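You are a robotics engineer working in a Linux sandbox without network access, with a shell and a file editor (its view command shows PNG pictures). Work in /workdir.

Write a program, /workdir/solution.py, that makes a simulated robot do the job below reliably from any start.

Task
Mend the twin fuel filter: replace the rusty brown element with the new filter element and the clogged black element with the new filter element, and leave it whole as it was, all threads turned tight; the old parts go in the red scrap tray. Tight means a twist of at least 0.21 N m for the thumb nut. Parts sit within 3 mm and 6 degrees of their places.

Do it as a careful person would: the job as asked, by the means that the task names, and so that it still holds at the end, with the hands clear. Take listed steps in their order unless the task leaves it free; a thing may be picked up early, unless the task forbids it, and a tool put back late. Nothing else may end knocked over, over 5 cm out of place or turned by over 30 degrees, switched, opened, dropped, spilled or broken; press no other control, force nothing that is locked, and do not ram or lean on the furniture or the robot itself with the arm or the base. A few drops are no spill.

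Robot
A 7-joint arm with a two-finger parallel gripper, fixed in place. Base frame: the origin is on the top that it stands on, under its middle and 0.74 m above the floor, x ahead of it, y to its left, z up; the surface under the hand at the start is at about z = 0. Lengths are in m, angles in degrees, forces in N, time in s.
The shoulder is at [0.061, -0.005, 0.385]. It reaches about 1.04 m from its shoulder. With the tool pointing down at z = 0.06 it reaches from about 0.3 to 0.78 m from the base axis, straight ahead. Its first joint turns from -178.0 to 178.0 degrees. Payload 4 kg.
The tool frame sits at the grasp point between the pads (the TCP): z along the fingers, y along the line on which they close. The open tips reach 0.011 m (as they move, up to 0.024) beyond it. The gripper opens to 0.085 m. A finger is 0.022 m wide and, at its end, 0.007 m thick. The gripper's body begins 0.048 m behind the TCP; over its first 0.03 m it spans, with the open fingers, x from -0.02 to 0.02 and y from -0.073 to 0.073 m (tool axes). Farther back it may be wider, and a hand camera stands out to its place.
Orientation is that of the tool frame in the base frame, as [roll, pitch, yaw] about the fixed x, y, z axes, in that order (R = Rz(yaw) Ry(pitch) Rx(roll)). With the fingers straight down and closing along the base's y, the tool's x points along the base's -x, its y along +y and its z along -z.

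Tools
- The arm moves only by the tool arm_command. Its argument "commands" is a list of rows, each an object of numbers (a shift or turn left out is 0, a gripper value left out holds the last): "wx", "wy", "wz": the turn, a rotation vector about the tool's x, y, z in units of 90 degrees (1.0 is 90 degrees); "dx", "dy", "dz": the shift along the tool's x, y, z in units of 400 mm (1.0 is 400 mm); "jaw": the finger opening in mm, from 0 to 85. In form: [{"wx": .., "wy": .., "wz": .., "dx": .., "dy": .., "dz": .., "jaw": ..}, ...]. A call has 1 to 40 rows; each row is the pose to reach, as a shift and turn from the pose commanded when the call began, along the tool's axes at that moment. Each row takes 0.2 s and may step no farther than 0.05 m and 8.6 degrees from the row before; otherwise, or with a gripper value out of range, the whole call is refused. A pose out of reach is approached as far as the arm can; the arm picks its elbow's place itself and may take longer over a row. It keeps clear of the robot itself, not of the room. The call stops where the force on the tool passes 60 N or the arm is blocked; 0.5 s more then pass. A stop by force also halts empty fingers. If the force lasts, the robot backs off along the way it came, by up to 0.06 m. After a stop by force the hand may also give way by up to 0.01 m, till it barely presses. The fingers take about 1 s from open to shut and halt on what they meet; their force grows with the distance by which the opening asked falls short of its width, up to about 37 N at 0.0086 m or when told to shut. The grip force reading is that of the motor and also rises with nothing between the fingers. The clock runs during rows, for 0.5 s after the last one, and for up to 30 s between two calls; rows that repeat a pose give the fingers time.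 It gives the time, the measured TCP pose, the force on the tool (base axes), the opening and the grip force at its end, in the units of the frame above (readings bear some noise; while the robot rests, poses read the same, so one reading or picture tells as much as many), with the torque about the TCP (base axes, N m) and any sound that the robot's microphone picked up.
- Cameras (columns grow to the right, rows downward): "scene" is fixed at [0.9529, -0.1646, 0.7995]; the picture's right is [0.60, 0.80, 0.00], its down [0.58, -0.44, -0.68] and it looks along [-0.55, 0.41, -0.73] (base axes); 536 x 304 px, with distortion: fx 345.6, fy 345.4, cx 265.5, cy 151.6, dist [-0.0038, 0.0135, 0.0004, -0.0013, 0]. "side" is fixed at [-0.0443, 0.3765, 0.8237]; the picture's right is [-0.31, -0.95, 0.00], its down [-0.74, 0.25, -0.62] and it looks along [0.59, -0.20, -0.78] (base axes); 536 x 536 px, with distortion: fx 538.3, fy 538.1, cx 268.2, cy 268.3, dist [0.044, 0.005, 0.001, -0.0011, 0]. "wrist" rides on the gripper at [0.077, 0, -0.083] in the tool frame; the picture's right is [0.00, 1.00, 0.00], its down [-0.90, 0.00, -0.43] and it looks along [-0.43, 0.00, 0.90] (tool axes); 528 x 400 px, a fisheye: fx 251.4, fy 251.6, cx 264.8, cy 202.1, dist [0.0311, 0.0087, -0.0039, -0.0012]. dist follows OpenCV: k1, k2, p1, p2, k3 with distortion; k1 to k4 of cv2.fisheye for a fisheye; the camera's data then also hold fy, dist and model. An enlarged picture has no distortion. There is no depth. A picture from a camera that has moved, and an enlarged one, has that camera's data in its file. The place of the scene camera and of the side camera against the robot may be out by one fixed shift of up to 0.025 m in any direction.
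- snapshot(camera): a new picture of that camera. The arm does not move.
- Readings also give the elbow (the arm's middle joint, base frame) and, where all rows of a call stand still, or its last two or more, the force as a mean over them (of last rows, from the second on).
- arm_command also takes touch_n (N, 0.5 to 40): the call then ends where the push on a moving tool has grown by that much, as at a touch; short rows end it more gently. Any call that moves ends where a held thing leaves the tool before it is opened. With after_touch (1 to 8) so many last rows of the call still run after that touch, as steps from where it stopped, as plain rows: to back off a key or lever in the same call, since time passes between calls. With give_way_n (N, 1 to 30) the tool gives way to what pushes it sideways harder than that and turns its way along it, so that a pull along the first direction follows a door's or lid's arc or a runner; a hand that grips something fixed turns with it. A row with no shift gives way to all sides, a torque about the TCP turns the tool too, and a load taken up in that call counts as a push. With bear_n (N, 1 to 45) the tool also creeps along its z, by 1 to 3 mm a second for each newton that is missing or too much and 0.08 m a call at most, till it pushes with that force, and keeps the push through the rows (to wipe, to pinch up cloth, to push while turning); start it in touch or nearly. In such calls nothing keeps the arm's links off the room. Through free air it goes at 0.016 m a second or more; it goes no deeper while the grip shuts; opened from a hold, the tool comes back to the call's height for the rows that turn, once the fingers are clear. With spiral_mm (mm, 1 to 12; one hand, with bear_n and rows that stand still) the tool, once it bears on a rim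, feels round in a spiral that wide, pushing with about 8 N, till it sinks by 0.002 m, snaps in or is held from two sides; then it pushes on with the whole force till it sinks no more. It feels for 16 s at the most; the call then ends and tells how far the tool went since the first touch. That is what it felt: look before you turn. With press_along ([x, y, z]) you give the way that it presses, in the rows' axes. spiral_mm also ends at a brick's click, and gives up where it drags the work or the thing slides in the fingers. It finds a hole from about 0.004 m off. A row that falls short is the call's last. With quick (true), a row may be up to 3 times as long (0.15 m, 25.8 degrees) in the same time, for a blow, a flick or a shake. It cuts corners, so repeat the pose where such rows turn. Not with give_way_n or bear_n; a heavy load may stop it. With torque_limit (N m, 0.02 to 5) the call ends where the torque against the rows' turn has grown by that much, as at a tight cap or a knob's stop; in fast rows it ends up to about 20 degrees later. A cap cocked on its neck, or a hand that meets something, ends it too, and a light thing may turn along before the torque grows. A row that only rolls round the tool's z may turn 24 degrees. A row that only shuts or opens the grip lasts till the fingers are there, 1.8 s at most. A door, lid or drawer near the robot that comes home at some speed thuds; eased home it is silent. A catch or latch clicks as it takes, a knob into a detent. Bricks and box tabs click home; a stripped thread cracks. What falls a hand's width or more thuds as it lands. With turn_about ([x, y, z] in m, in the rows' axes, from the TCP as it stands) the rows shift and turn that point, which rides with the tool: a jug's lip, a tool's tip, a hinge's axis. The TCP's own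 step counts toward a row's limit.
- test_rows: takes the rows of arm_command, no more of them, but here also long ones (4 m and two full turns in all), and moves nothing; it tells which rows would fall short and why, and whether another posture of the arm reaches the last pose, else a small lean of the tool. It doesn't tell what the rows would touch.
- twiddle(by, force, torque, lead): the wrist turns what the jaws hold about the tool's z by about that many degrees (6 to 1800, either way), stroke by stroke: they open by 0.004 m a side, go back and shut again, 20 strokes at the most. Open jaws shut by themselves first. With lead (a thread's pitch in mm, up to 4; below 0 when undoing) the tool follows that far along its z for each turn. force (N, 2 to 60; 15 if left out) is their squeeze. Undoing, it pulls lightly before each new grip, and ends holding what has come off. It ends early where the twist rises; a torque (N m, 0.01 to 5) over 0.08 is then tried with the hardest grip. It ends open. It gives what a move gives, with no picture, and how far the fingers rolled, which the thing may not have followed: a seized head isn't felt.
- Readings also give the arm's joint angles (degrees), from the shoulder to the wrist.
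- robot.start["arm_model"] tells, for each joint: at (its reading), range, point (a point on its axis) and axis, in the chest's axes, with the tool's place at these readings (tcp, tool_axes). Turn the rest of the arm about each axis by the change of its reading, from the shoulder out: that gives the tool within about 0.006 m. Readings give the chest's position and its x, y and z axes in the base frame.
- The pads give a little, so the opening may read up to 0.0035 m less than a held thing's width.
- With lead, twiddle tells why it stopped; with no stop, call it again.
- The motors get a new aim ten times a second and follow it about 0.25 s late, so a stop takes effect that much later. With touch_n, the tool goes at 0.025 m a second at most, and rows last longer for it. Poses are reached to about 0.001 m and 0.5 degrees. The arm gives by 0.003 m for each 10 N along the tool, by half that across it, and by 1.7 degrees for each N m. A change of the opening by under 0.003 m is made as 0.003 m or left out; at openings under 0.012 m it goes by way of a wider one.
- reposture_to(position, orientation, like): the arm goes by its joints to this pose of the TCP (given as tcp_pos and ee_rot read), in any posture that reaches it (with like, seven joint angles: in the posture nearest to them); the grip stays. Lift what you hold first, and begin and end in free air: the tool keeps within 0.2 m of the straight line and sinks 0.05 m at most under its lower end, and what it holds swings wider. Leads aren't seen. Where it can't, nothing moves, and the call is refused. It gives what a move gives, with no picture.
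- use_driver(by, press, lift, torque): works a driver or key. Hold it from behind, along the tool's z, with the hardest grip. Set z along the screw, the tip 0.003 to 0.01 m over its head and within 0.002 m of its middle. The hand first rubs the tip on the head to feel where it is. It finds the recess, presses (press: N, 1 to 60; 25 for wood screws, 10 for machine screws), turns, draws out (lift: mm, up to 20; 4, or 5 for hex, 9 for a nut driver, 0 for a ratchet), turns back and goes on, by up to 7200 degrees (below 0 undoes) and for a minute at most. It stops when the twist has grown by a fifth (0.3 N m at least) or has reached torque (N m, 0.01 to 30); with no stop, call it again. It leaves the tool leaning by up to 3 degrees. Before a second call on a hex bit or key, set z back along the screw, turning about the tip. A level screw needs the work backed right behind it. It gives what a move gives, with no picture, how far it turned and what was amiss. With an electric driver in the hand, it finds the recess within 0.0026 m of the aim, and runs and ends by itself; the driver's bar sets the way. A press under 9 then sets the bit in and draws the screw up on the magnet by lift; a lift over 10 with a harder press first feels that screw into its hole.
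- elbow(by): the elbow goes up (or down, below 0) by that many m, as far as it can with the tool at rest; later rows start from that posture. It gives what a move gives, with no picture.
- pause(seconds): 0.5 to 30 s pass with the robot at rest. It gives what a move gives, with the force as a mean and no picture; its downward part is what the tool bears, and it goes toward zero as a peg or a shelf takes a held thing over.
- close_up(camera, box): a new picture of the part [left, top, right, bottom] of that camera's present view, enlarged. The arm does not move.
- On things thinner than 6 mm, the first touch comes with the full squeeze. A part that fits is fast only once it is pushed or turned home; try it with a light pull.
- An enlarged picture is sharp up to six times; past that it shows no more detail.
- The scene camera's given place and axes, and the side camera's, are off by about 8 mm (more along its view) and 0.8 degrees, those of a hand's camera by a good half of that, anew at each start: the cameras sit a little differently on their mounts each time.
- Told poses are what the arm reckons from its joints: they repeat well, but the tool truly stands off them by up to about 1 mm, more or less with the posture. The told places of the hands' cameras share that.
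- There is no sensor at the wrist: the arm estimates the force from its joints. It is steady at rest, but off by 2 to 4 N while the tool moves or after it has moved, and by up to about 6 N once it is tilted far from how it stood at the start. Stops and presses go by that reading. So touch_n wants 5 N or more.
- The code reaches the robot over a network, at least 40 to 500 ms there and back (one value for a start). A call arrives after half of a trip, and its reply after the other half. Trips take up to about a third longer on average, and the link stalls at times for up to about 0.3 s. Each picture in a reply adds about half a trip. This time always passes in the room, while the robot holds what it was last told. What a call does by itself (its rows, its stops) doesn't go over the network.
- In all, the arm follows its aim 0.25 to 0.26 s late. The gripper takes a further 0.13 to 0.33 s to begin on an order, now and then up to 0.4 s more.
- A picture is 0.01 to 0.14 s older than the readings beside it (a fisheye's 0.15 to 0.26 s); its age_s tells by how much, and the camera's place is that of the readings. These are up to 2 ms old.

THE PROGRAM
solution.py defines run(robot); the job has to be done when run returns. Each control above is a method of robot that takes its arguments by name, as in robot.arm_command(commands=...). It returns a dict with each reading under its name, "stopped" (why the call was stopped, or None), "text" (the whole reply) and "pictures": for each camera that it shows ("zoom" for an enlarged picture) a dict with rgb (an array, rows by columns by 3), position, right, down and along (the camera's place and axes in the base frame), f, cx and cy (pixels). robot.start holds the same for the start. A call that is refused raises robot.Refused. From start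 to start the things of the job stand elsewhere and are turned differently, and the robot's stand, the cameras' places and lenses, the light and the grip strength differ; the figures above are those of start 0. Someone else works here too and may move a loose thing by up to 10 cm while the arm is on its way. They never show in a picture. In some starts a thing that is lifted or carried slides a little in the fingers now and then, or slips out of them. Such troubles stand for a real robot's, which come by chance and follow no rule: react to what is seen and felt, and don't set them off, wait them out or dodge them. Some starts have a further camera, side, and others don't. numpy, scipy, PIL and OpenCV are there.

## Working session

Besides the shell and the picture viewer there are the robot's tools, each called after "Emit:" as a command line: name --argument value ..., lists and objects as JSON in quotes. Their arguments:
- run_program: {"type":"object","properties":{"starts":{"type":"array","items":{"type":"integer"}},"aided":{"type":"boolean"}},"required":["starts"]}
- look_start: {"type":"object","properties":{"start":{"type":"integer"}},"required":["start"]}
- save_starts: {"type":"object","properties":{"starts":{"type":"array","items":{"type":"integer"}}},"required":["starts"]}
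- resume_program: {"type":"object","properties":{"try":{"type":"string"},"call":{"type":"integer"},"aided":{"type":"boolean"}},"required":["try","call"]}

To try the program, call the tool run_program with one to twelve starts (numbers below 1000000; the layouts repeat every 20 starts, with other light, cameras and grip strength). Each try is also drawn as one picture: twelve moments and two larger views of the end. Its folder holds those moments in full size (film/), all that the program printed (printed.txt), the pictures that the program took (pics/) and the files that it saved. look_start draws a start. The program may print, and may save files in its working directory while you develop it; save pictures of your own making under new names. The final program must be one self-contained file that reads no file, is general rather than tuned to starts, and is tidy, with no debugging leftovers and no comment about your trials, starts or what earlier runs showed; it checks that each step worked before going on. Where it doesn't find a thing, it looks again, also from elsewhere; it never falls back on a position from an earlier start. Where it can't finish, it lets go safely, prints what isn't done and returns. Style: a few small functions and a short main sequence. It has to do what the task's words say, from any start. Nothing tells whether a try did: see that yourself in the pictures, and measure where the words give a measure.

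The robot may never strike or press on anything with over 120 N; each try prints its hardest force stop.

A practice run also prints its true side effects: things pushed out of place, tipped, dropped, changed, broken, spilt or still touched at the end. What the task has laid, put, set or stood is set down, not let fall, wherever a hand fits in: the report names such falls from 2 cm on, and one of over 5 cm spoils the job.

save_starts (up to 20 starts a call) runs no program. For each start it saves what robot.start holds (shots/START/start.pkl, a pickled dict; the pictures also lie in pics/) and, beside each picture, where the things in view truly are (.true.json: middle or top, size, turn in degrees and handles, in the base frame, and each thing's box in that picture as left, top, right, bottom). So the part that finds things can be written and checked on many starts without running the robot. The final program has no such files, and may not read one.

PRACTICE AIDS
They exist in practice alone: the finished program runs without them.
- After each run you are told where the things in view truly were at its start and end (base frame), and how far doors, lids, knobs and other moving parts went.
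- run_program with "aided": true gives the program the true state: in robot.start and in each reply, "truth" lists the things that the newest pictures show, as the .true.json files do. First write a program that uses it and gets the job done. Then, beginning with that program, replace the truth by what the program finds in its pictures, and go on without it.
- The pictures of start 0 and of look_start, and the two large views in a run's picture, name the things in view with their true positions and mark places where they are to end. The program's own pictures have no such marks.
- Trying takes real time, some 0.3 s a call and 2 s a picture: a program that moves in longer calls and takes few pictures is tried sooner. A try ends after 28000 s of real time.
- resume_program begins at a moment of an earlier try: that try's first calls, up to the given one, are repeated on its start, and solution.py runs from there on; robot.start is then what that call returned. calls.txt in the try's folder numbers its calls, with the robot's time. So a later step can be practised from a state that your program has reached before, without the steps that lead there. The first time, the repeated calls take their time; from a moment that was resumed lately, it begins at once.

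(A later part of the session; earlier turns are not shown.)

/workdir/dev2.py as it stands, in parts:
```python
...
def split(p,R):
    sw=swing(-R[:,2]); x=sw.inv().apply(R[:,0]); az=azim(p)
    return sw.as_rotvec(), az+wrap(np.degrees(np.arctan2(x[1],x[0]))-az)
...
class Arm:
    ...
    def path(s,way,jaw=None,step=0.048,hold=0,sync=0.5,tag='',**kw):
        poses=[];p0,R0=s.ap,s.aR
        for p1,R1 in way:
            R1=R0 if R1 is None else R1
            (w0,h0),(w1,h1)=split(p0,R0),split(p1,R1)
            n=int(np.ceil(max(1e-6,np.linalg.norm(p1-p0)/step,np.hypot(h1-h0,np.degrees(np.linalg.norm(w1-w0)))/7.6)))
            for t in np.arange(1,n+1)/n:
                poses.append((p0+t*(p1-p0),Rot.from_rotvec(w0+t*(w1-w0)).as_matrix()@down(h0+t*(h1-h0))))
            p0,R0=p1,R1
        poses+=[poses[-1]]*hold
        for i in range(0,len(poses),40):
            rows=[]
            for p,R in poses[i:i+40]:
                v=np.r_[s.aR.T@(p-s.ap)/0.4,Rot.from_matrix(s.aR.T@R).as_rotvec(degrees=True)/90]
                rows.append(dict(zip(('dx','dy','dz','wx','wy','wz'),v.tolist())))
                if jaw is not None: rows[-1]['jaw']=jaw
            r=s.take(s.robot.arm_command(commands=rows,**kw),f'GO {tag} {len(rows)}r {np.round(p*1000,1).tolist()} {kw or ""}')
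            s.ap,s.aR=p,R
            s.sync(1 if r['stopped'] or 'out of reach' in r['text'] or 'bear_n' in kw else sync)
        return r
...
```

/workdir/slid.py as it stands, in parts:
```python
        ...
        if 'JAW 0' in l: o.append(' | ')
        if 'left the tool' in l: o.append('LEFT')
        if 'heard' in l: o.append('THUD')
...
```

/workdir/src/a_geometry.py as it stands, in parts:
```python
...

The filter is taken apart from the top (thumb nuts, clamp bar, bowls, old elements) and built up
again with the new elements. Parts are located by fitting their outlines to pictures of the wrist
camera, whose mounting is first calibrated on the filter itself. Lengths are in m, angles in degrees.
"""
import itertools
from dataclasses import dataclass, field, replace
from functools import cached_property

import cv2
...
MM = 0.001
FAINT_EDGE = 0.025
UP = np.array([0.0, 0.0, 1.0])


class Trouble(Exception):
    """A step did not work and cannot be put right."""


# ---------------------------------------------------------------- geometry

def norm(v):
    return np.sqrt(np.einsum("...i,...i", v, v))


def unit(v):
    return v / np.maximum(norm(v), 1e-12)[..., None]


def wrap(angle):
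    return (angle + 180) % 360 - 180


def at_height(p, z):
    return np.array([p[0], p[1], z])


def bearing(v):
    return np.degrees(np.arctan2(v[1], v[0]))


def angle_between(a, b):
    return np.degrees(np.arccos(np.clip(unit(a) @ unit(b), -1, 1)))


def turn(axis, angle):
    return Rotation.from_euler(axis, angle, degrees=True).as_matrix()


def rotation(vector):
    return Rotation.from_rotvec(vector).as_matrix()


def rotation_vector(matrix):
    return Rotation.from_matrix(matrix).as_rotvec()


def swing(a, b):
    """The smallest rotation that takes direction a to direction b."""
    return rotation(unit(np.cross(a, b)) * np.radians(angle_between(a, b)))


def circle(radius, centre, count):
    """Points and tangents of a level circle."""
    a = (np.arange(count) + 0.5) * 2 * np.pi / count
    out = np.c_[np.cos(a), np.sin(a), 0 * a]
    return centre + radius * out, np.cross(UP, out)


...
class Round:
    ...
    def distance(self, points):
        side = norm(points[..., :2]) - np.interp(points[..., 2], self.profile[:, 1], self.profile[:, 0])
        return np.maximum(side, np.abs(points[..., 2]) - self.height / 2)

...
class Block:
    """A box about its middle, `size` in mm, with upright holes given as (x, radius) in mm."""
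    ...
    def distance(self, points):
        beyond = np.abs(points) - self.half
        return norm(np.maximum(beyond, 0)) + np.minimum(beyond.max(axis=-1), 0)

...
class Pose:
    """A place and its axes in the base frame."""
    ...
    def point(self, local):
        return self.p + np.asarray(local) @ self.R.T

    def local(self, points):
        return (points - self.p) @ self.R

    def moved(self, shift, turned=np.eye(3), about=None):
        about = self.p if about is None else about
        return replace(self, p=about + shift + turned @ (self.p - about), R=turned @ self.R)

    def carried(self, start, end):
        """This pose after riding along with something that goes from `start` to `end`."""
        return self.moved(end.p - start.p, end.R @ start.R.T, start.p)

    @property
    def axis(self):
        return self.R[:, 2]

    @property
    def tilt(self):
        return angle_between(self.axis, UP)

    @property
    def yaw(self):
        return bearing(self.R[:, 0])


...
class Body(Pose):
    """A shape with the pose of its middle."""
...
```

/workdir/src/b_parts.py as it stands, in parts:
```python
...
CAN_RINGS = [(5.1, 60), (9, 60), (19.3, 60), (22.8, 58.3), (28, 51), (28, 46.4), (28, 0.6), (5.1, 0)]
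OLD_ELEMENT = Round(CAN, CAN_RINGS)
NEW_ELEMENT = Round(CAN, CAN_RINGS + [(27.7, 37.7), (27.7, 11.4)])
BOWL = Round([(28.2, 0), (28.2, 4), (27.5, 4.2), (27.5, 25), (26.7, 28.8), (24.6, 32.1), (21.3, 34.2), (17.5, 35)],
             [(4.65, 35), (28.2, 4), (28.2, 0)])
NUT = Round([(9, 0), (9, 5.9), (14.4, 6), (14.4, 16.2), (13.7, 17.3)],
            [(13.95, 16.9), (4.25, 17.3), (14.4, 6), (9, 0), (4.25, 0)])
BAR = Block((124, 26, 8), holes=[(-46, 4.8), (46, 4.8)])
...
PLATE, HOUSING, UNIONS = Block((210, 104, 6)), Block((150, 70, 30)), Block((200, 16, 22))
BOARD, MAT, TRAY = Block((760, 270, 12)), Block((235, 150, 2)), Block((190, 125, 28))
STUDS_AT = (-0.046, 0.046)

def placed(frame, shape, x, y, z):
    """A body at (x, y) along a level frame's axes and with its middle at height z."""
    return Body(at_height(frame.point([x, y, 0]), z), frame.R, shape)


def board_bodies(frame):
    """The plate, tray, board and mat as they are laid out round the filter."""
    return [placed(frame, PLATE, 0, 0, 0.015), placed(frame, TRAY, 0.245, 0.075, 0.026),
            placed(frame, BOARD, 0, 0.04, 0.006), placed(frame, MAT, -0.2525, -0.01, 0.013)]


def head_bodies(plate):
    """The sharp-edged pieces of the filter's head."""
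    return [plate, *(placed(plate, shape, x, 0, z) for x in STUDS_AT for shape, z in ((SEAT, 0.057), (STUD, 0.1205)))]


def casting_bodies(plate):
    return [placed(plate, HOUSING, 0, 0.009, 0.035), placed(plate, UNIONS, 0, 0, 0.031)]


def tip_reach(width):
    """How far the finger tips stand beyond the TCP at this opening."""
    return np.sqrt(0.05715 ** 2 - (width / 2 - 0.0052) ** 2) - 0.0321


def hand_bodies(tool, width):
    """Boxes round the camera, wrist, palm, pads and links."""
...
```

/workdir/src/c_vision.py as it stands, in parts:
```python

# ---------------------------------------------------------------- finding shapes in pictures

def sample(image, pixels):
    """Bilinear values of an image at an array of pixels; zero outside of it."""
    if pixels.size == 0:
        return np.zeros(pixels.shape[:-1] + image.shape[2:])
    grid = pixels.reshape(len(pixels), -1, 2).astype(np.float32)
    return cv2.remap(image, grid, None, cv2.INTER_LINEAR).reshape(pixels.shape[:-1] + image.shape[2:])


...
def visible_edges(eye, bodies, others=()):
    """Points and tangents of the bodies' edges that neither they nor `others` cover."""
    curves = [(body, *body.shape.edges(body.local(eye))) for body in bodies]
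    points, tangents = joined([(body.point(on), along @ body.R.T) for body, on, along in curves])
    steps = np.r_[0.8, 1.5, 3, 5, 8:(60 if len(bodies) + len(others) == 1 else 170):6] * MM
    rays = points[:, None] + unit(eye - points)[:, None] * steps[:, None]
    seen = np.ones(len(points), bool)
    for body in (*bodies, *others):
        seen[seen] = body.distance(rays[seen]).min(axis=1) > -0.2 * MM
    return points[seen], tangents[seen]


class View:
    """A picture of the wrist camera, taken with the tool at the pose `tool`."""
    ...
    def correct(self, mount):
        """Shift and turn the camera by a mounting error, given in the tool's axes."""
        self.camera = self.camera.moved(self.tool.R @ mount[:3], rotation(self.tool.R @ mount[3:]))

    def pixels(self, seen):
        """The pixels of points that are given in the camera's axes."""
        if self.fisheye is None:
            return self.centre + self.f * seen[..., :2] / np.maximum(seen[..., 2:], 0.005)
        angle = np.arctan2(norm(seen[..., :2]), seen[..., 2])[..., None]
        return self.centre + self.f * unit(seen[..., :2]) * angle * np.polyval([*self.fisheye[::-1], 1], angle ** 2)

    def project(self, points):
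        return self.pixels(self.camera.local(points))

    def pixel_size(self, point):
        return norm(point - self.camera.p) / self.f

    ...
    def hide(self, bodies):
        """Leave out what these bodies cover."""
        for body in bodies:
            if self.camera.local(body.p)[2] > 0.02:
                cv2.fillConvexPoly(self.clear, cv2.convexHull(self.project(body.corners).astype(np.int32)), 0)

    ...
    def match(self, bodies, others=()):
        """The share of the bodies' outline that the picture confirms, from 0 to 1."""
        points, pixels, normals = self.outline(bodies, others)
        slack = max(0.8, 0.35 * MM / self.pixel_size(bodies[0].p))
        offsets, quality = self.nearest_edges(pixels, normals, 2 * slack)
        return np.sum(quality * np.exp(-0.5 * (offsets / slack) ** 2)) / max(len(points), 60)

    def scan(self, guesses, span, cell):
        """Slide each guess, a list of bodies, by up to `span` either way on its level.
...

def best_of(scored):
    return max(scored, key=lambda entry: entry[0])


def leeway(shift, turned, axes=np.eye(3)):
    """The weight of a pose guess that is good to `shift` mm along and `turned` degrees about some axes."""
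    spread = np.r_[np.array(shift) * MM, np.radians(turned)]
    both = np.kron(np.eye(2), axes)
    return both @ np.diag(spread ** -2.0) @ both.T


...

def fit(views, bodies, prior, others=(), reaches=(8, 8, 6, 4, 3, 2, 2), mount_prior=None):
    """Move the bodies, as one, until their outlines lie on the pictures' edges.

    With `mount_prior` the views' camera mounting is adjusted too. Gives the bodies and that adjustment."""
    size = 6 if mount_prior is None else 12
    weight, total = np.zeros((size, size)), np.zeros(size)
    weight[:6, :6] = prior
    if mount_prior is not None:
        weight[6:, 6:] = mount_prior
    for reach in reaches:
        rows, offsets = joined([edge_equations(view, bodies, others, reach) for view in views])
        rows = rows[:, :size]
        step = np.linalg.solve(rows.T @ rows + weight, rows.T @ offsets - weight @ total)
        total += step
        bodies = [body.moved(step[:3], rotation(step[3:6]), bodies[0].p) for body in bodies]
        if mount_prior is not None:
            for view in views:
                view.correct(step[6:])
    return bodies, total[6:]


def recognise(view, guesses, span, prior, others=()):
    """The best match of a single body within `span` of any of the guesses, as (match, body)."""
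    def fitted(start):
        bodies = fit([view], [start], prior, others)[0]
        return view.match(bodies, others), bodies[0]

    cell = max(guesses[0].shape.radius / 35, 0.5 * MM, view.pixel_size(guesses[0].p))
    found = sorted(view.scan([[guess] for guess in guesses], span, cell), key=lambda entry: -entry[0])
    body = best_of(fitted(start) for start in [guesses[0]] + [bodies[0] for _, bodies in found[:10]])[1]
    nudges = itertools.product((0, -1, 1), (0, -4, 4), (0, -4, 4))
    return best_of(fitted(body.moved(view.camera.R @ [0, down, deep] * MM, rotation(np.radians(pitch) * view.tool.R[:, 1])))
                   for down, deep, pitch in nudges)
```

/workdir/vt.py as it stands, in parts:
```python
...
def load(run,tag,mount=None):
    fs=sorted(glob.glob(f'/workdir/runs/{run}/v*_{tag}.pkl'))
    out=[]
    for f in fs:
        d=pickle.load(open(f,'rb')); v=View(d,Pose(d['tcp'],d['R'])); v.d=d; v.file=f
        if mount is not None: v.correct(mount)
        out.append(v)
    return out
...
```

```bash
cd /workdir && python - <<'EOF'
s=open('/workdir/src/c_vision.py').read()
a=s.index("def recognise")
s=s[:a]+'''def recognise(view, guesses, span, prior, others=()):
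    """The best match of a single body within `span` of any of the guesses, as (match, body).

    The body keeps the axis of a guess unless another one matches clearly better."""
    def fitted(start, weight=prior):
        bodies = fit([view], [start], weight, others)[0]
        return view.match(bodies, others), bodies[0]

    cell = max(guesses[0].shape.radius / 35, 0.5 * MM, view.pixel_size(guesses[0].p))
    found = ranked(view.scan([[guess] for guess in guesses], span, cell))
    body = ranked(fitted(start) for start in [guesses[0]] + [bodies[0] for _, bodies in found[:8]])[0][1]
    nudged = [body.moved(view.camera.R @ shift * MM, rotation(np.radians(pitch) * view.tool.R[:, 1]))
              for shift in ([0, 0, 0], [0, -1, 0], [0, 1, 0], [0, 0, -4], [0, 0, 4]) for pitch in (0, -4, 4)]
    match, body = ranked(map(fitted, nudged))[0]
    axis = min((guess.axis for guess in guesses), key=lambda axis: angle_between(axis, body.axis))
    plain = fitted(body.moved(0, swing(body.axis, axis)), prior + leeway([99] * 3, [0.01, 0.01, 99], swing(UP, axis)))
    return plain if plain[0] > match - 0.04 else (match, body)
'''
s=s.replace('''def best_of(scored):
    return max(scored, key=lambda entry: entry[0])''','''def ranked(scored):
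    return sorted(scored, key=lambda entry: -entry[0])''')
s=s.replace("max(len(points), 60)","max(len(points), 90)")
s=s.replace('''    steps = np.r_[0.8, 1.5, 3, 5, 8:(60 if len(bodies) + len(others) == 1 else 170):6] * MM
    rays = points[:, None] + unit(eye - points)[:, None] * steps[:, None]
    seen = np.ones(len(points), bool)
    for body in (*bodies, *others):
        seen[seen] = body.distance(rays[seen]).min(axis=1) > -0.2 * MM
''','''    sights = unit(eye - points)
    rays = points[:, None] + sights[:, None] * np.r_[0.8, 1.5, 3, 5, 8:170:6][:, None] * MM
    seen = np.ones(len(points), bool)
    for body in (*bodies, *others):
        offsets = body.p - points
        near = seen & (norm(offsets) ** 2 - np.maximum((offsets * sights).sum(axis=1), 0) ** 2 < body.size ** 2)
        if near.any():
            seen[near] = body.distance(rays[near]).min(axis=1) > -0.2 * MM
''')
open('/workdir/src/c_vision.py','w').write(s)
s=open('/workdir/src/a_geometry.py').read()
s+='''
    @property
    def size(self):
        """The radius of a ball round it."""
        return np.hypot(self.shape.radius, self.shape.height / 2)
'''
s=s.replace('''    return rotation(unit(np.cross(a, b)) * np.radians(angle_between(a, b)))''','''    return Rotation.align_vectors([b], [a])[0].as_matrix()''')
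s=s.replace('''def bearing(v):''','''def apart(a, b):
    """The level distance between two poses."""
    return norm((a.p - b.p)[:2])


def bearing(v):''')
s=s.replace("from dataclasses import dataclass, field, replace\nfrom functools import cached_property\n","from dataclasses import dataclass, replace\n")
s=s.replace('''    """A step did not work and cannot be put right."""
''','''    """A step did not work and cannot be put right."""


class Astray(Trouble):
    """A part is out of sight, or lies where the hand has no room."""


class Slip(Trouble):
    """A part is not, or no longer, between the fingers."""
''')
open('/workdir/src/a_geometry.py','w').write(s)
EOF
cat > src/d_arm.py <<'EOF'


# ---------------------------------------------------------------- the arm and its camera

SHOULDER = np.array([0.06, 0.0, 0.385])
TRAVEL_HEIGHT = 0.275
ROLL_RANGE = 145


def azimuth(p):
    return bearing(p - SHOULDER)


def hand_down(p, roll=0):
    """The tool pointing down at p; with no roll its camera is on the side away from the robot."""
    return Pose(p, turn("xyz", [180, 0, azimuth(p) + roll]))


def arm_coordinates(pose):
    """Reach, azimuth, height, roll and lean (two values) of a tool pose."""
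    lean = swing(UP, -pose.axis)
    roll = wrap(bearing(lean.T @ pose.R[:, 0]) - azimuth(pose.p))
    return np.r_[norm((pose.p - SHOULDER)[:2]), azimuth(pose.p), pose.p[2], roll, np.degrees(rotation_vector(lean)[:2])]


def pose_at(reach, direction, height, roll, *lean):
    p = at_height(SHOULDER, height) + reach * turn("z", direction)[:, 0]
    return hand_down(p, roll).moved(0, rotation(np.radians([*lean, 0])))


def roll_of(pose):
    return arm_coordinates(pose)[3]


def raised(pose, height):
    """The pose at another height, drawn into the ring that the arm reaches there."""
    reach, direction, _, *turns = arm_coordinates(pose)
    return pose_at(np.clip(reach, 0.26, np.sqrt(0.72 ** 2 - (height - 0.075) ** 2)), direction, height, *turns)


class Arm:
    """Moves the tool between poses of the base frame and takes pictures with the wrist camera."""

    def __init__(self, robot):
        self.robot = robot
        self.read(robot.start)
        self.aim = self.pose
        self.lens = View(robot.start["pictures"]["wrist"], self.pose)
        self.mount = np.zeros(6)

    def read(self, reply):
        self.pose = Pose(np.array(reply["tcp_pos"]), turn("xyz", reply["ee_rot"]))
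        self.width, self.twist = reply["width"], reply["torque"][2]

    def send(self, steps, jaw=None, **limits):
        """Run steps (shift and rotation vector in the aim's axes). Tells whether one of the limits ended them."""
        keys, units = ("dx", "dy", "dz", "wx", "wy", "wz"), np.repeat([0.4, np.pi / 2], 3)
        fingers = {} if jaw is None else {"jaw": float(jaw / MM)}
        reply = self.robot.arm_command(commands=[dict(zip(keys, (step / units).tolist()), **fingers) for step in steps],
                                       **limits)
        self.read(reply)
        self.aim = self.pose
        stopped = reply["stopped"] or ""
        if "left the tool" in stopped:
            raise Slip("a part slipped from the fingers")
        if stopped and not limits:
            raise Trouble(f"the arm was stopped: {stopped}")
        return bool(stopped)

    def go(self, *poses, jaw=None, stride=0.047, **limits):
        """Pass through the poses, on arcs round the robot and without winding up the wrist."""
        marks, path = [arm_coordinates(pose) for pose in (self.aim, *poses)], []
        for start, end in zip(marks, marks[1:]):
            reach, direction, height, roll, *lean = end - start
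            length = norm(np.array([reach, np.radians(direction) * max(start[0], end[0]), height]))
            count = int(max(length / stride, norm(np.array([direction + roll, *lean])) / 7.2)) + 1
            path += [pose_at(*mark) for mark in np.linspace(start, end, count + 1)[1:]]
        for first in range(0, len(path), 40):
            stopped = self.send([np.r_[self.aim.local(pose.p), rotation_vector(self.aim.R.T @ pose.R)]
                                 for pose in path[first:first + 40]], jaw, **limits)
        return stopped

    def travel(self, pose, jaw=None):
        """Go to the pose, over the top of everything unless it is close by."""
        near = apart(pose, self.pose) < 0.015 and norm(rotation_vector(pose.R.T @ self.pose.R)) < 0.15
        over = [] if near else [raised(end, max(end.p[2], TRAVEL_HEIGHT)) for end in (self.pose, pose)]
        self.go(*over, pose, jaw=jaw)

    def settle(self, pose):
        """Go to the pose and take out what the arm misses it by."""
        for _ in range(3):
            self.go(pose)
            if apart(pose, self.pose) < 0.4 * MM:
                break

    def touch(self, pose, force=6):
        """Go slowly toward the pose; tells whether something was met on the way."""
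        return self.go(pose, touch_n=force)

    def grip(self, opening):
        self.send([np.zeros(6)], opening)

    def roll(self, angle, lead=0.0, **limits):
        """Turn clockwise about the tool's axis, advancing by `lead` for each turn."""
        end = np.array([0, 0, lead * angle / 360, 0, 0, np.radians(angle)])
        return self.send(np.linspace(0 * end, end, int(abs(angle) / 23.5) + 2)[1:], **limits)

    def unwind(self, p):
        """Go to p by the joints, with the elbow up and the wrist in the middle of its range."""
        direction = float(azimuth(p))
        self.read(self.robot.reposture_to(position=p.tolist(), orientation=[180, 0, direction],
                                          like=[direction, 20, 0, 85, 0, 75, 0]))
        self.aim = self.pose

    def view(self, reply, camera):
        self.read(reply)
        view = View(reply["pictures"][camera], self.pose)
        view.correct(self.mount)
        view.hide(hand_bodies(self.pose, self.width)[2:])
        return view

    def look_around(self):
        return self.view(self.robot.snapshot(camera="wrist"), "wrist")

    def look_at(self, point, radius):
        """An enlarged picture of what lies within `radius` of the point."""
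        seen = self.lens.camera.local(self.lens.tool.point(self.pose.local(point) - self.mount[:3]))
        size = np.array(self.lens.clear.shape[::-1])
        half = min(self.lens.f * np.arctan(radius / norm(seen)), size.min() / 2)
        middle = np.clip(self.lens.pixels(seen), half, size - half)
        box = np.r_[middle - half, middle + half].astype(int).tolist()
        return self.view(self.robot.close_up(camera="wrist", box=box), "zoom")

    def overlook(self, point, radius, roll):
        """Go high above the point and look down at it aslant."""
        pose = hand_down(point, roll)
        self.travel(raised(pose.moved(0.04 * pose.R[:, 0]), 0.3))
        return self.look_at(point, radius)
EOF
cat > src/e_bench.py <<'EOF'


# ---------------------------------------------------------------- what is where

SEEN = 0.47
ON_LEVEL = leeway([9, 9, 0.01], [0.001, 0.001, 3])
LOOSE = leeway([9, 9, 4], [8, 8, 8])


@dataclass(eq=False)
class Part:
    """A part, its place (x along the filter, z of its middle) when fitted, and where it was seen last."""
    name: str
    shape: object
    x: float
    z: float
    body: Body = None

    @property
    def opening(self):
        return self.shape.width + 0.018


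def resting(shape, p, level, yaw=0):
    """The ways in which a part may lie at p on a surface of height `level`."""
    if shape is BAR:
        turns = [(0, a) for a in range(-90, 90, 5)]
    else:
        turns = [(0, 0), (180, 0), *((90, a) for a in range(0, 360, 15)), *((20, a) for a in range(0, 360, 45))]
    bodies = [Body(p, turn("yz", [tilt, yaw + a]), shape) for tilt, a in turns]
    return [body.moved((level - body.corners[:, 2].min()) * UP) for body in bodies]


def is_red(view, body):
    red, green, blue = sample(view.rgb, view.project(body.point(circle(0.04, 0 * UP, 24)[0]))).T
    return np.mean(red > 1.4 * np.maximum(green, blue) + 5) > 0.4


def grips(body, leans=(0, -20, 20)):
    """Tool poses in which the fingers close across the body's width."""
    shape, up = body.shape, body.axis * np.sign(body.axis[2])
    if shape is BAR:
        headings = body.yaw + np.array([0, 180])
    elif 45 < body.tilt < 135:
        headings, up = bearing(body.axis) + np.array([0, 180]), UP
    else:
        headings = azimuth(body.p) + np.arange(-135, 136, 15)
    # A standing element is taken by its upper rim, since the stud would meet the palm otherwise.
    bite = 0.017 if shape in (OLD_ELEMENT, NEW_ELEMENT) and body.tilt < 45 else -0.21 * shape.width
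    foot = ((body.corners - body.p) @ up).min()
    for heading, lean in itertools.product(headings, leans):
        axes = swing(UP, up) @ turn("xyz", [180, 0, heading]) @ turn("y", lean)
        tips = body.p + up * max(bite, foot + 0.001 + 0.011 * abs(np.sin(np.radians(lean))))
        yield Pose(tips - tip_reach(shape.width) * axes[:, 2], axes)


def backed_off(pose):
    return pose.moved(-0.06 * pose.axis)


def gaps(tool, opening, bodies):
    """How much room each of the bodies leaves the hand."""
    boxes = hand_bodies(tool, opening)
    corners = np.concatenate([box.corners for box in boxes])
    return np.array([min(body.distance(corners).min(), *(box.distance(body.corners).min() for box in boxes))
                     for body in bodies])


class Bench:
    """Keeps track of the filter, the tray and the parts, and looks for them with the wrist camera."""

    def __init__(self, arm, parts):
        self.arm, self.parts = arm, parts
        self.plate = self.tray = self.board = self.mat = None

    def seat(self, part):
        return placed(self.plate, part.shape, part.x, 0, part.z)

    def on_stud(self, part):
        return part.body is not None and apart(part.body, self.seat(part)) < 0.008 and part.body.tilt < 20

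    def mounted(self, but=None):
        return [part for part in self.parts if part is not but and self.on_stud(part)]

    def others(self, part):
        return [other.body for other in self.parts if other is not part and other.body is not None]

    def neighbours(self, part, p, distance):
        """What stands on the table within that distance of p, besides the part itself."""
        bodies = [*head_bodies(self.plate), *casting_bodies(self.plate), self.tray, self.board, *self.others(part)]
        return [body for body in bodies if norm((body.p - p)[:2]) < distance + body.shape.radius]

    def roomiest(self, part, poses):
        """Of some tool poses, the one that leaves the open hand the most room and strains the wrist least."""
        poses = [pose for pose in poses if abs(roll_of(pose)) < ROLL_RANGE]
        bodies = self.neighbours(part, poses[0].p, 0.2)
        behind_board = Body(self.board.point([0, 0.245, 0.13]), self.board.R @ turn("x", -30), Block((900, 10, 320)))

        def cost(pose):
            room = gaps(pose, part.opening, bodies + [behind_board]) / MM
            return np.sum(np.maximum(10 - room, 0) ** 2 + 500 * (room < -1)) + 8 * (180 - pose.tilt) + abs(roll_of(pose)) / 9

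        best = min(poses, key=cost)
        if np.any(gaps(best, part.opening, bodies) < -3 * MM):
            raise Astray(f"the hand has no room at the {part.name}")
        return best

    def find_filter(self):
        """Find the board by its layout, looking from one side after another, then measure the filter on it."""
        for direction in (0, 40, -40, 80, -80, 0):
            view = self.arm.look_around()
            layouts = [board_bodies(Pose(self.arm.pose.p, turn("z", yaw))) for yaw in np.arange(0, 360, 1.5)]
            found = ranked(entry for entry in view.scan(layouts, 0.5, 5 * MM) if is_red(view, entry[1][1]))
            if found and found[0][0] > 0.3:
                self.plate, self.tray, self.board, self.mat = found[0][1]
                self.arm.unwind(at_height(self.plate.p, 0.36))
                if self.calibrate():
                    return
            self.arm.unwind(pose_at(0.5, direction, 0.42, 0, 0, 0).p)
        raise Trouble("the filter is not to be seen")

    def calibrate(self):
        """Measure the whole filter and the camera's mounting together, from three sides."""
        views, stack = [], [part for part in self.parts if part.shape is not NEW_ELEMENT]
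        for roll, aside, height in ((70, -0.07, 0.25), (70, 0.07, 0.24), (-25, 0, 0.25), (-115, -0.07, 0.24), (-115, 0.07, 0.25)):
            pose = hand_down(at_height(self.plate.p, height), roll)
            self.arm.go(pose.moved(aside * pose.R[:, 1]), jaw=0.085)
            views.append(self.arm.look_at(at_height(self.plate.p, 0.14), 0.1))
        top = [self.seat(part) for part in stack if part.shape is not OLD_ELEMENT]
        guesses = [[body.moved(rise * MM * UP) for body in top] for rise in range(-24, 25, 3)]
        shifts = np.concatenate([ranked(view.scan(guesses, 0.04, 1.2 * MM))[0][1][0].p - top[0].p for view in views])
        rough = np.linalg.lstsq(np.vstack([np.c_[np.eye(3, 2), -view.tool.R] for view in views]), shifts, rcond=None)[0]
        self.plate, mount = self.plate.moved(np.r_[rough[:2], 0]), np.r_[rough[2:], 0, 0, 0]
        for view in views:
            view.correct(mount)
        bodies, fine = fit(views, head_bodies(self.plate) + [self.seat(part) for part in stack], ON_LEVEL,
                           casting_bodies(self.plate), WIDE_REACHES, leeway([4] * 3, [0.5] * 3))
        if np.mean([view.match(bodies, casting_bodies(bodies[0])) for view in views]) < 0.33:
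            return False
        self.plate, self.arm.mount = bodies[0], mount + fine
        for part in stack:
            part.body = self.seat(part)
        return True

    def find_flat(self, body, name):
        """Find the plate or the tray near where it was."""
        guesses = [body.moved(0, turn("z", a)) for a in sorted(range(-44, 45, 2), key=abs)]
        for roll in (0, -70, 70):
            match, found = recognise(self.arm.overlook(body.p, 0.21, roll), guesses, 0.13, ON_LEVEL)
            if match > 0.3:
                return found
        raise Trouble(f"the {name} is not to be seen")

    def shift_filter(self, plate, but):
        for part in self.mounted(but):
            part.body = part.body.carried(self.plate, plate)
        self.plate = plate

    def follow_filter(self, part):
        """Measure the filter again, as it creeps under the work, from where the hand is over the part's stud."""
        view = self.arm.look_at(at_height(self.seat(part).p, 0.13), 0.11)
        bodies = head_bodies(self.plate) + [self.seat(other) for other in self.mounted(part)]
        others = casting_bodies(self.plate) + [part.body]
        starts = [self.plate.R @ shift * MM for shift in ([0, 0, 0], [4, 0, 0], [-4, 0, 0], [0, 4, 0], [0, -4, 0])]
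        fits = [fit([view], [body.moved(shift) for body in bodies], ON_LEVEL, others, WIDE_REACHES)[0] for shift in starts]
        match, bodies = ranked((view.match(bodies, others), bodies) for bodies in fits)[0]
        if match > 0.28:
            self.shift_filter(bodies[0], part)
        return match > 0.28

    def inspect(self, part, guess):
        """Look closely for the part about the guess, from where the hand is. Gives its body, or None."""
        view = self.arm.look_at(guess.p, guess.size + 0.025)
        guesses = [guess.moved(rise * MM * UP) for rise in (0, -8, 8, 17, 26)]
        guesses += resting(part.shape, guess.p, guess.corners[:, 2].min(), guess.yaw)
        taller = [body for body in self.neighbours(part, guess.p, 0.1) if body.corners[:, 2].max() > guess.p[2]]
        match, body = recognise(view, guesses, 0.02, LOOSE, [body for body in taller if body is not self.tray])
        mistaken = any(norm(other.p - body.p) < 0.008 for other in self.others(part))
        return body if match > SEEN and not mistaken and body.corners[:, 2].min() > -0.008 else None

    def candidates(self, part, centre, roll):
        """The likeliest bodies of the part in an overview of the area about `centre`."""
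        view = self.arm.overlook(at_height(centre, 0.03), 0.17, roll)
        view.hide([other.body for other in self.parts if other is not part and other.body and not self.on_stud(other)])
        found, cell = [], max(part.shape.radius / 30, MM)
        for x, y in itertools.product(np.linspace(-0.12, 0.12, 5), repeat=2):
            tile = centre + [x, y, 0]
            tops = {round(body.corners[:, 2].max() / 0.015) * 0.015 for body in self.neighbours(part, tile, 0.03)}
            for level in {0.006} | {top for top in tops if 0.02 < top < 0.17}:
                found.append(ranked(view.scan([[body] for body in resting(part.shape, tile, level)], 0.033, cell))[0])
        return [bodies[0] for score, bodies in ranked(found)[:3] if score > 0.25]

    def search(self, part, near):
        """Look for the part near a place and then all over the table, each area from two sides."""
        part.body = None
        self.arm.go(raised(self.arm.pose, 0.3))
        self.arm.grip(0.085)
        areas = [self.board.point([x, y, 0]) for x in (-0.33, -0.11, 0.11, 0.33) for y in (0.1, -0.11, -0.3)]
        for centre in sorted([near] + areas, key=lambda p: norm(p - near)):
            for roll in (-70, 70):
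                for guess in self.candidates(part, centre, roll):
                    part.body = self.inspect(part, guess)
                    if part.body:
                        return
        raise Astray(f"the {part.name} is not to be seen")

    def locate(self, part):
        """Bring the open hand over the part and measure it there, searching for it if it is gone."""
        for _ in range(3):
            last = part.body or self.plate
            if part.body:
                with contextlib.suppress(Astray):
                    self.arm.travel(backed_off(self.roomiest(part, grips(last))), part.opening)
                    part.body = self.inspect(part, last)
                    if part.body:
                        return
            self.search(part, last.p)
        raise Astray(f"the hand cannot get at the {part.name}")
EOF
cat > src/f_job.py <<'EOF'


# ---------------------------------------------------------------- handling the parts

PITCH = 1.25 * MM
THREAD = 7.7 * MM
TIGHT = 0.3
PARKING = {BOWL: [(0.02, -0.2), (0.12, -0.2)], NUT: [(0, -0.29), (0.06, -0.29)], BAR: [(0.18, -0.31)]}
SPARE_PARKING = [(-0.08, -0.2), (-0.08, -0.3), (0.3, -0.3)]
TURNING_SPOT = (0.25, -0.2)
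TRAY_SPOTS = [(-0.056, 0.024), (-0.016, -0.024), (-0.056, -0.024), (-0.016, 0.024), (0.02, 0), (0.055, 0)]


class Fitter:
    """Moves parts between the filter, the table and the tray, and checks where they end."""

    def __init__(self, arm, bench):
        self.arm, self.bench = arm, bench
        self.held, self.held_at = None, None

    def grasp(self, part, pose):
        """Close the fingers on the part, after a last look that it is still there."""
        self.arm.travel(backed_off(pose), part.opening)
        self.arm.touch(pose, 8)
        body = self.bench.inspect(part, part.body)
        if body is None or norm(body.p - part.body.p) > 0.006 or norm(self.arm.pose.p - pose.p) > 0.004:
            raise Slip(f"the {part.name} is not between the fingers")
        self.arm.touch(pose.moved(body.p - part.body.p), 8)
        self.arm.grip(0)
        if not 0.75 * part.shape.width < self.arm.width < part.shape.width + 0.004:
            raise Slip(f"the fingers missed the {part.name}")
        part.body = body.moved(-self.arm.pose.local(body.p)[1] * self.arm.pose.R[:, 1])
        self.held, self.held_at = part, self.arm.pose

    def in_hand(self):
        """Where the held part is now if it has not moved in the fingers."""
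        part = self.held
        if self.arm.width < 0.7 * part.shape.width:
            raise Slip(f"the {part.name} slipped from the fingers")
        part.body, self.held_at = part.body.carried(self.held_at, self.arm.pose), self.arm.pose
        return part.body

    def look_in_hand(self):
        """Measure how the held part has slid or swung in the fingers."""
        body, tool = self.in_hand(), self.arm.pose
        guesses = [body.moved(slide * MM * tool.axis, rotation(np.radians(swung) * tool.R[:, 1]))
                   for slide in (0, 5, 10) for swung in sorted(range(-30, 31, 6), key=abs)]
        view = self.arm.look_at(body.p, body.size + 0.015)
        match, body = recognise(view, guesses, 0.012, leeway([4, 1, 4], [1, 8, 1], tool.R))
        if match > SEEN:
            self.held.body, self.held_at = body, self.arm.pose

    def tool_for(self, target):
        """The tool pose that brings the held part to the target."""
        return self.arm.pose.carried(self.in_hand(), target)

    def handiest(self, targets):
        """Of some targets for the held part, the one that suits the hand best."""
        poses = [self.tool_for(target) for target in targets]
        return targets[poses.index(self.bench.roomiest(self.held, poses))]

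    def release(self, part):
        self.held = None
        self.arm.grip(part.opening)
        self.arm.go(backed_off(self.arm.pose))

    def take(self, part, pose=None):
        """Grasp the part, unscrew it if it is on a thread, and lift it straight up."""
        self.grasp(part, pose or self.bench.roomiest(part, grips(part.body)))
        if part.shape is NUT and self.bench.on_stud(part):
            self.unscrew(part)
        clear = STUD_TOP + 0.01 - self.in_hand().corners[:, 2].min() if self.bench.on_stud(part) else 0.07
        self.arm.go(self.arm.pose.moved(clear * UP), stride=0.02)
        self.in_hand()

    def set_down(self, targets):
        """Lower the held part on to one of the targets until it bears, and let go."""
        part, target = self.held, self.handiest(targets)
        self.arm.travel(self.tool_for(target).moved(0.045 * UP))
        self.look_in_hand()
        pose = self.tool_for(target)
        self.arm.go(pose.moved(0.035 * UP))
        for force in (6, 9):
            if not self.arm.touch(pose.moved(-0.012 * UP), force) or self.arm.pose.p[2] < pose.p[2] + 0.003:
                break
        self.in_hand()
        self.release(part)

    def stand_on(self, frame, spots, level):
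        """Stand the held part on the first free one of some spots."""
        part = self.held
        for x, y in spots:
            target = placed(frame, part.shape, x, y, level + part.shape.height / 2)
            if all(apart(target, other) > part.shape.radius + other.shape.radius + 0.002 for other in self.bench.others(part)):
                return self.set_down(spun(target))
        raise Trouble(f"there is no free place for the {part.name}")

    def park(self, part):
        self.stand_on(self.bench.board, PARKING.get(part.shape, []) + SPARE_PARKING, 0)

    def is_parked(self, part):
        return part.body.tilt < 10 and part.body.corners[:, 2].min() < 0.005 and self.bench.board.distance(part.body.p) > 0.04

    def put_in_tray(self, part):
        self.stand_on(self.bench.tray, TRAY_SPOTS, 0.016)

    def is_in_tray(self, part):
        inside = np.abs(self.bench.tray.local(part.body.p))[:2] < TRAY.half[:2] - part.shape.radius
        return inside.all() and part.body.p[2] < 0.051

    def turn_over(self, part):
        """Give a fallen part a quarter turn toward upright; it is first laid where the hand has room to lean."""
        spot = self.bench.board.point([*TURNING_SPOT, 0])
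        if norm((part.body.p - spot)[:2]) > 0.04 or part.body.tilt < 135 and abs(wrap(bearing(part.body.axis) - azimuth(spot))) > 25:
            axis = -UP if part.body.tilt > 135 else turn("z", azimuth(spot))[:, 0]
            self.take(part)
            body = part.body.moved(0, turn("z", azimuth(spot) - (bearing(part.body.axis) if axis[2] == 0 else self.arm.pose.yaw)))
        else:
            self.take(part, min(grips(part.body, [-30]), key=lambda pose: abs(roll_of(pose))))
            body = part.body.moved(0, rotation(np.pi / 2 * self.arm.pose.R[:, 1]))
            axis = UP if body.tilt < 45 else at_height(body.axis, 0)
        body = body.moved(spot - body.p, swing(body.axis, axis))
        self.set_down([body.moved(-body.corners[:, 2].min() * UP)])

    def put_on_stud(self, part):
        """Thread the held part on to its stud; if it will not go, park it for a fresh grip."""
        for _ in range(3):
            target = self.handiest(spun(self.bench.seat(part)))
            entry = (STUD_TOP + 0.003 - target.corners[:, 2].min()) * UP
            beside = self.tool_for(target).moved(entry + 0.02 * UP)
            self.arm.travel(beside.moved(-0.05 * beside.R[:, 0]))
            self.look_in_hand()
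            plate = self.bench.plate
            if angle_between(part.body.axis, -self.arm.pose.axis) > 10:
                break
            if not self.bench.follow_filter(part):
                self.bench.shift_filter(self.bench.find_flat(plate, "filter"), part)
                continue
            home = self.tool_for(target.carried(plate, self.bench.plate))
            self.arm.go(home.moved(entry + 0.012 * UP))
            self.arm.settle(home.moved(entry))
            if self.push_home(home.moved((THREAD if part.shape is NUT else 0) * UP)):
                self.in_hand()
                self.release(part)
                self.bench.follow_filter(part)
                return
            self.arm.go(self.arm.pose.moved(entry), stride=0.02)
        self.park(part)

    def push_home(self, home):
        """Lower the tool to `home`, feeling for the hole if the part catches on the way."""
        for attempt in range(4):
            self.arm.touch(self.arm.pose.moved((home.p[2] - self.arm.pose.p[2] - 0.005) * UP))
            if self.arm.pose.p[2] < home.p[2] + 0.003:
                return True
            if attempt in (1, 2):
                self.arm.send(np.zeros((2, 6)), bear_n=6, spiral_mm=3)
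        return False

    def is_fitted(self, part):
        seat = self.bench.seat(part)
        rise = THREAD if part.shape is NUT else 0
        return apart(part.body, seat) < 0.004 and -0.003 < part.body.p[2] - seat.p[2] < rise + 0.003 and part.body.tilt < 5

    def bring(self, part, put, arrived):
        """Take and put the part until it is seen to have arrived; whatever slips is found again."""
        for _ in range(10):
            self.bench.locate(part)
            if arrived(part):
                return
            try:
                if part.body.tilt > 45 and part.shape is not BAR:
                    self.turn_over(part)
                else:
                    self.take(part)
                    put(part)
            except Slip:
                self.release(part)
                seat = self.bench.seat(part)
                below = Body(at_height(self.arm.pose.p, 0.006 + part.shape.height / 2), turn("z", part.body.yaw), part.shape)
                part.body = seat if apart(seat, below) < 0.02 else below
        raise Trouble(f"the {part.name} does not stay in its place")

    # ------------------------------------------------------------ threads

    def regrip(self, roll):
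        """Open a little, turn the hand to this roll and close again."""
        self.arm.grip(NUT.width + 0.01)
        self.arm.roll(roll_of(self.arm.pose) - roll)
        self.arm.grip(0)

    def unscrew(self, nut):
        """Turn the held nut off, stroke by stroke, until it follows a light pull."""
        rise = nut.body.p[2] - nut.z
        self.held = None
        for _ in range(14):
            stroke = ROLL_RANGE - roll_of(self.arm.pose)
            self.arm.roll(-stroke, PITCH)
            rise += PITCH * stroke / 360
            if rise > THREAD - 0.5 * MM:
                start = self.arm.pose
                if not self.arm.touch(start.moved(0.006 * UP)):
                    self.held = nut
                    return
                self.arm.go(start)
            self.regrip(-ROLL_RANGE)
        raise Trouble(f"the {nut.name} does not come off")

    def felt_twist(self, step):
        """The mean torque reading over a few small turns; single readings scatter too much."""
        readings = []
        for _ in range(4):
            self.arm.roll(step)
            readings.append(self.arm.twist)
        return np.mean(readings)

    def last_stroke(self):
        """Turn the nut in small steps until it resists. Tells whether letting go took a tight nut's twist off."""
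        self.arm.grip(NUT.width + 0.01)
        self.arm.roll(roll_of(self.arm.pose) - ROLL_RANGE)
        idle, readings = self.felt_twist(4), [0, 0]
        self.arm.grip(0)
        while np.mean(readings[-3:]) < TIGHT and roll_of(self.arm.pose) > 20 - ROLL_RANGE:
            self.arm.roll(12, PITCH)
            readings.append(self.arm.twist - idle)
        loaded = self.felt_twist(2)
        self.arm.grip(NUT.width + 0.01)
        return loaded - self.felt_twist(2) > TIGHT

    def tighten(self, nut):
        """Run the nut down its thread and tighten it, until it both feels tight and is seen to be home."""
        for _ in range(3):
            self.fit(nut)
            with contextlib.suppress(Slip):
                self.grasp(nut, hand_down(next(grips(nut.body.moved(0, swing(nut.body.axis, UP)))).p, roll_of(self.arm.pose)))
                self.held = None
                for _ in range(7 if nut.body.p[2] - nut.z > THREAD - 0.002 else 0):
                    self.regrip(ROLL_RANGE)
                    if self.arm.roll(2 * ROLL_RANGE, PITCH, torque_limit=0.5):
                        break
                tight = any(self.last_stroke() for _ in range(9))
                self.release(nut)
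                nut.body = self.bench.seat(nut)
                self.bench.follow_filter(nut)
                self.bench.locate(nut)
                if tight and self.is_fitted(nut) and nut.body.p[2] < nut.z + 0.002:
                    return
        raise Trouble(f"the {nut.name} does not come tight")

    # ------------------------------------------------------------ the steps of the job

    def find_spare(self, part):
        self.bench.search(part, self.bench.board.point([-0.17, 0.04, 0]))

    def take_off(self, part):
        """Park the part; one that has fallen out of reach waits until the filter is bare."""
        try:
            self.bring(part, self.park, self.is_parked)
        except Astray:
            if self.bench.on_stud(part):
                raise

    def scrap(self, part):
        self.bench.tray = self.bench.find_flat(self.bench.tray, "scrap tray")
        self.bring(part, self.put_in_tray, self.is_in_tray)

    def gather(self, part):
        if part.body is None or not self.is_parked(part):
            self.bring(part, self.park, self.is_parked)

    def fit(self, part):
        self.bring(part, self.put_on_stud, self.is_fitted)

    def withdraw(self):
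        """Set down whatever is held and take the hand clear of everything."""
        if self.held:
            with contextlib.suppress(Slip):
                self.park(self.held)
        self.arm.grip(min(self.arm.width + 0.018, 0.085))
        self.arm.go(raised(self.arm.pose, 0.36))


def run(robot):
    sides = list(zip(("first", "second"), STUDS_AT))
    nuts = [Part(f"{side} thumb nut", NUT, x, 0.1675) for side, x in sides]
    bar = Part("clamp bar", BAR, 0, 0.155)
    bowls = [Part(f"{side} bowl", BOWL, x, 0.134) for side, x in sides]
    old = [Part(f"{side} old element", OLD_ELEMENT, x, 0.094) for side, x in sides]
    new = [Part(f"{side} new element", NEW_ELEMENT, x, 0.094) for side, x in sides]
    kept = [*nuts, bar, *bowls]

    arm = Arm(robot)
    bench = Bench(arm, kept + old + new)
    fitter = Fitter(arm, bench)
    plan = [("find", fitter.find_spare, new), ("take off", fitter.take_off, kept), ("scrap", fitter.scrap, old),
            ("lay ready", fitter.gather, kept), ("fit", fitter.fit, [*new, *bowls, bar]),
            ("tighten", fitter.tighten, nuts), ("check on", fitter.scrap, old)]
    steps = [(f"{verb} the {part.name}", action, part) for verb, action, parts in plan for part in parts]
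    try:
        bench.find_filter()
        while steps:
            _, action, part = steps[0]
            action(part)
            steps.pop(0)
    except (Trouble, robot.Refused) as trouble:
        print(f"Stopped, as {trouble}. Not done: " + "; ".join(name for name, _, _ in steps))
    with contextlib.suppress(Trouble, robot.Refused):
        fitter.withdraw()
EOF
sed -i 's/^import itertools/import contextlib\nimport itertools/' src/a_geometry.py
sed -i 's/^STUDS_AT = (-0.046, 0.046)/STUDS_AT, STUD_TOP = (-0.046, 0.046), 0.177/' src/b_parts.py
python - <<'EOF'
s=open('/workdir/src/a_geometry.py').read().replace("FAINT_EDGE = 0.025\n",""); open('/workdir/src/a_geometry.py','w').write(s)
s=open('/workdir/src/c_vision.py').read()
s=s.replace("def sample(","FAINT_EDGE = 0.025\nREACHES = (8, 8, 6, 4, 3, 2, 2)\nWIDE_REACHES = (14, 12, 10, *REACHES)\n\n\ndef sample(",1).replace("reaches=(8, 8, 6, 4, 3, 2, 2)","reaches=REACHES")
open('/workdir/src/c_vision.py','w').write(s)
EOF
cat > devtail.py <<'EOF'


# ======================================================== DEV ONLY
import pickle as _pk, sys as _sys, os as _os, time as _time, traceback as _tb, glob as _glob
np.set_printoptions(precision=1, suppress=True, linewidth=250)
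_LOG = None; _T = {'truth': [], 'n': 0}
def _log(*a): print(*a, file=_LOG)
def _fb(b):
    return 'None' if b is None else f'{b.p*1000} tilt {b.tilt:.1f} yaw {b.yaw:.1f}'
class _Proxy:
    def __init__(s, robot, replay=None, upto=0):
        s.r = robot; s.Refused = robot.Refused; s.replay, s.upto = replay, upto
        s.start = _pk.load(open(f'{replay}/c0000.pkl', 'rb')) if replay else robot.start
        _pk.dump(dict(s.start), open('c0000.pkl', 'wb'))
    def __getattr__(s, name):
        def call(**kw):
            _T['n'] += 1; n = _T['n']
            if n <= s.upto:
                r = _pk.load(open(f'{s.replay}/c{n:04d}.pkl', 'rb')); assert r['_name'] == name, (n, r['_name'], name)
            else:
                try: r = dict(getattr(s.r, name)(**kw))
                except s.Refused as e: _log('REFUSED', name, kw, e); raise
            r['_name'] = name; _pk.dump(r, open(f'c{n:04d}.pkl', 'wb'))
            if r.get('truth'): _T['truth'] = r['truth']
            f = _sys._getframe(1); st = []
            while f and f.f_code.co_name not in ('run', 'bring'):
                if f.f_code.co_name[0] not in '<_': st.append(f.f_code.co_name)
                f = f.f_back
            rows = kw.pop('commands', None); extra = [l for l in r['text'].split('\n') if l.startswith(('stopped', 'heard', 'out of')) or 'reach' in l or 'spiral' in l or 'heard' in l]
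            rd = f"{r['clock']:.1f}s p{np.array(r['tcp_pos'])*1000} r{r['ee_rot']} F{np.array(r['wrist_force'])} T{r['torque'][2]} w{r['width']*1000:.1f} q{r['joint angles'][2]:.0f},{r['joint angles'][6]:.0f}" if 'tcp_pos' in r else str(list(r))
            _log(f"#{n} {'<'.join(st[:3][name=='arm_command':])} {len(rows) if rows else ''} {kw if rows and kw else ''} {rd}", *[e[:150] for e in extra])
            return r
        return call
def _truth(b):
    nm = {NUT: 'nut', BAR: 'bar', BOWL: 'bowl', NEW_ELEMENT: 'new', OLD_ELEMENT: 'element', PLATE: 'head', TRAY: 'tray'}[b.shape]
    ts = [t for t in _T['truth'] if nm in t['name']]
    if not ts: return ''
    t = min(ts, key=lambda t: norm(t['centre'] - b.p)); return f"ERR {(b.p-t['centre'])*1000} T tilt {t['tilt']} yaw {t['yaw']}"
_rec = recognise
def recognise(view, guesses, *a, **k):
    t0 = _time.time(); m, b = _rec(view, guesses, *a, **k)
    nm = [k for k in ('NUT', 'BAR', 'BOWL', 'NEW_ELEMENT', 'OLD_ELEMENT', 'PLATE', 'TRAY') if globals()[k] is b.shape][0]
    _log(f'    REC {_sys._getframe(1).f_code.co_name}<{_sys._getframe(2).f_code.co_name} {nm} {m:.2f} {_fb(b)} d{(b.p-guesses[0].p)*1000} {_truth(b)} {_time.time()-t0:.1f}s')
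    _pk.dump((nm, m, b.p, b.R, view.camera.p, view.camera.R), open(f"r{_T['n']:04d}.pkl", 'wb'))
    return m, b
_ranked = ranked
def ranked(x):
    r = _ranked(x); who = _sys._getframe(1).f_code.co_name
    if who in ('follow_filter', 'find_filter') and r: _log(f'    {who} {r[0][0]:.2f} {_fb(r[0][1][0])} {_truth(r[0][1][0])}')
    if who == 'candidates' and x is _sys._getframe(1).f_locals['found']: _log('    cands', *[f'{s:.2f} {_fb(b[0])};' for s, b in r[:4]])
    return r
def _wrap(cls, name, after=None):
    f = getattr(cls, name)
    def _g(self, *a, **k):
        if not after: _log(f'== {name}', *[x.name for x in a if isinstance(x, Part)])
        r = f(self, *a, **k)
        if after: _log(f'    {name} ->', r, after(self))
        return r
    setattr(cls, name, _g)
for _n in ('find_spare', 'take_off', 'scrap', 'fit', 'tighten', 'turn_over'): _wrap(Fitter, _n)
_wrap(Bench, 'search')
_wrap(Bench, 'calibrate', lambda s: f'{s.arm.mount[:3]*1000} {np.degrees(s.arm.mount[3:])} {_fb(s.plate)} {_truth(s.plate)}')
_wrap(Fitter, 'felt_twist', lambda s: '')
def _init(self, *a): Exception.__init__(self, *a); _log('!!', type(self).__name__, *a)
Trouble.__init__ = _init
_run = run
REPLAY = None
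def run(robot):
    global _LOG
    _LOG = open('log.txt', 'w', buffering=1)
    try: _run(_Proxy(robot, *(REPLAY or ())))
    except Exception as e:
        _tb.print_exc(file=_LOG); print('CRASH', repr(e)[:300])
    _log('END')
EOF
cat > build.sh <<'EOF'
#!/bin/bash
# build.sh [final] [extra files]
cd /workdir
if [ "$1" = final ]; then cat src/*.py > solution.py; else cat src/*.py devtail.py "$@" > solution.py; fi
python -c "import solution" && wc -l solution.py
EOF
chmod +x build.sh; cat > x_short.py <<'EOF'
def _stop(self, part): raise Trouble('dev stop')
Fitter.take_off=_stop
EOF
./build.sh x_short.py; df -h /workdir | tail -1; du -sh runs
```

```text
1188 solution.py
/dev/vda        252G  2.4G   79G   3% /
952M	runs
```

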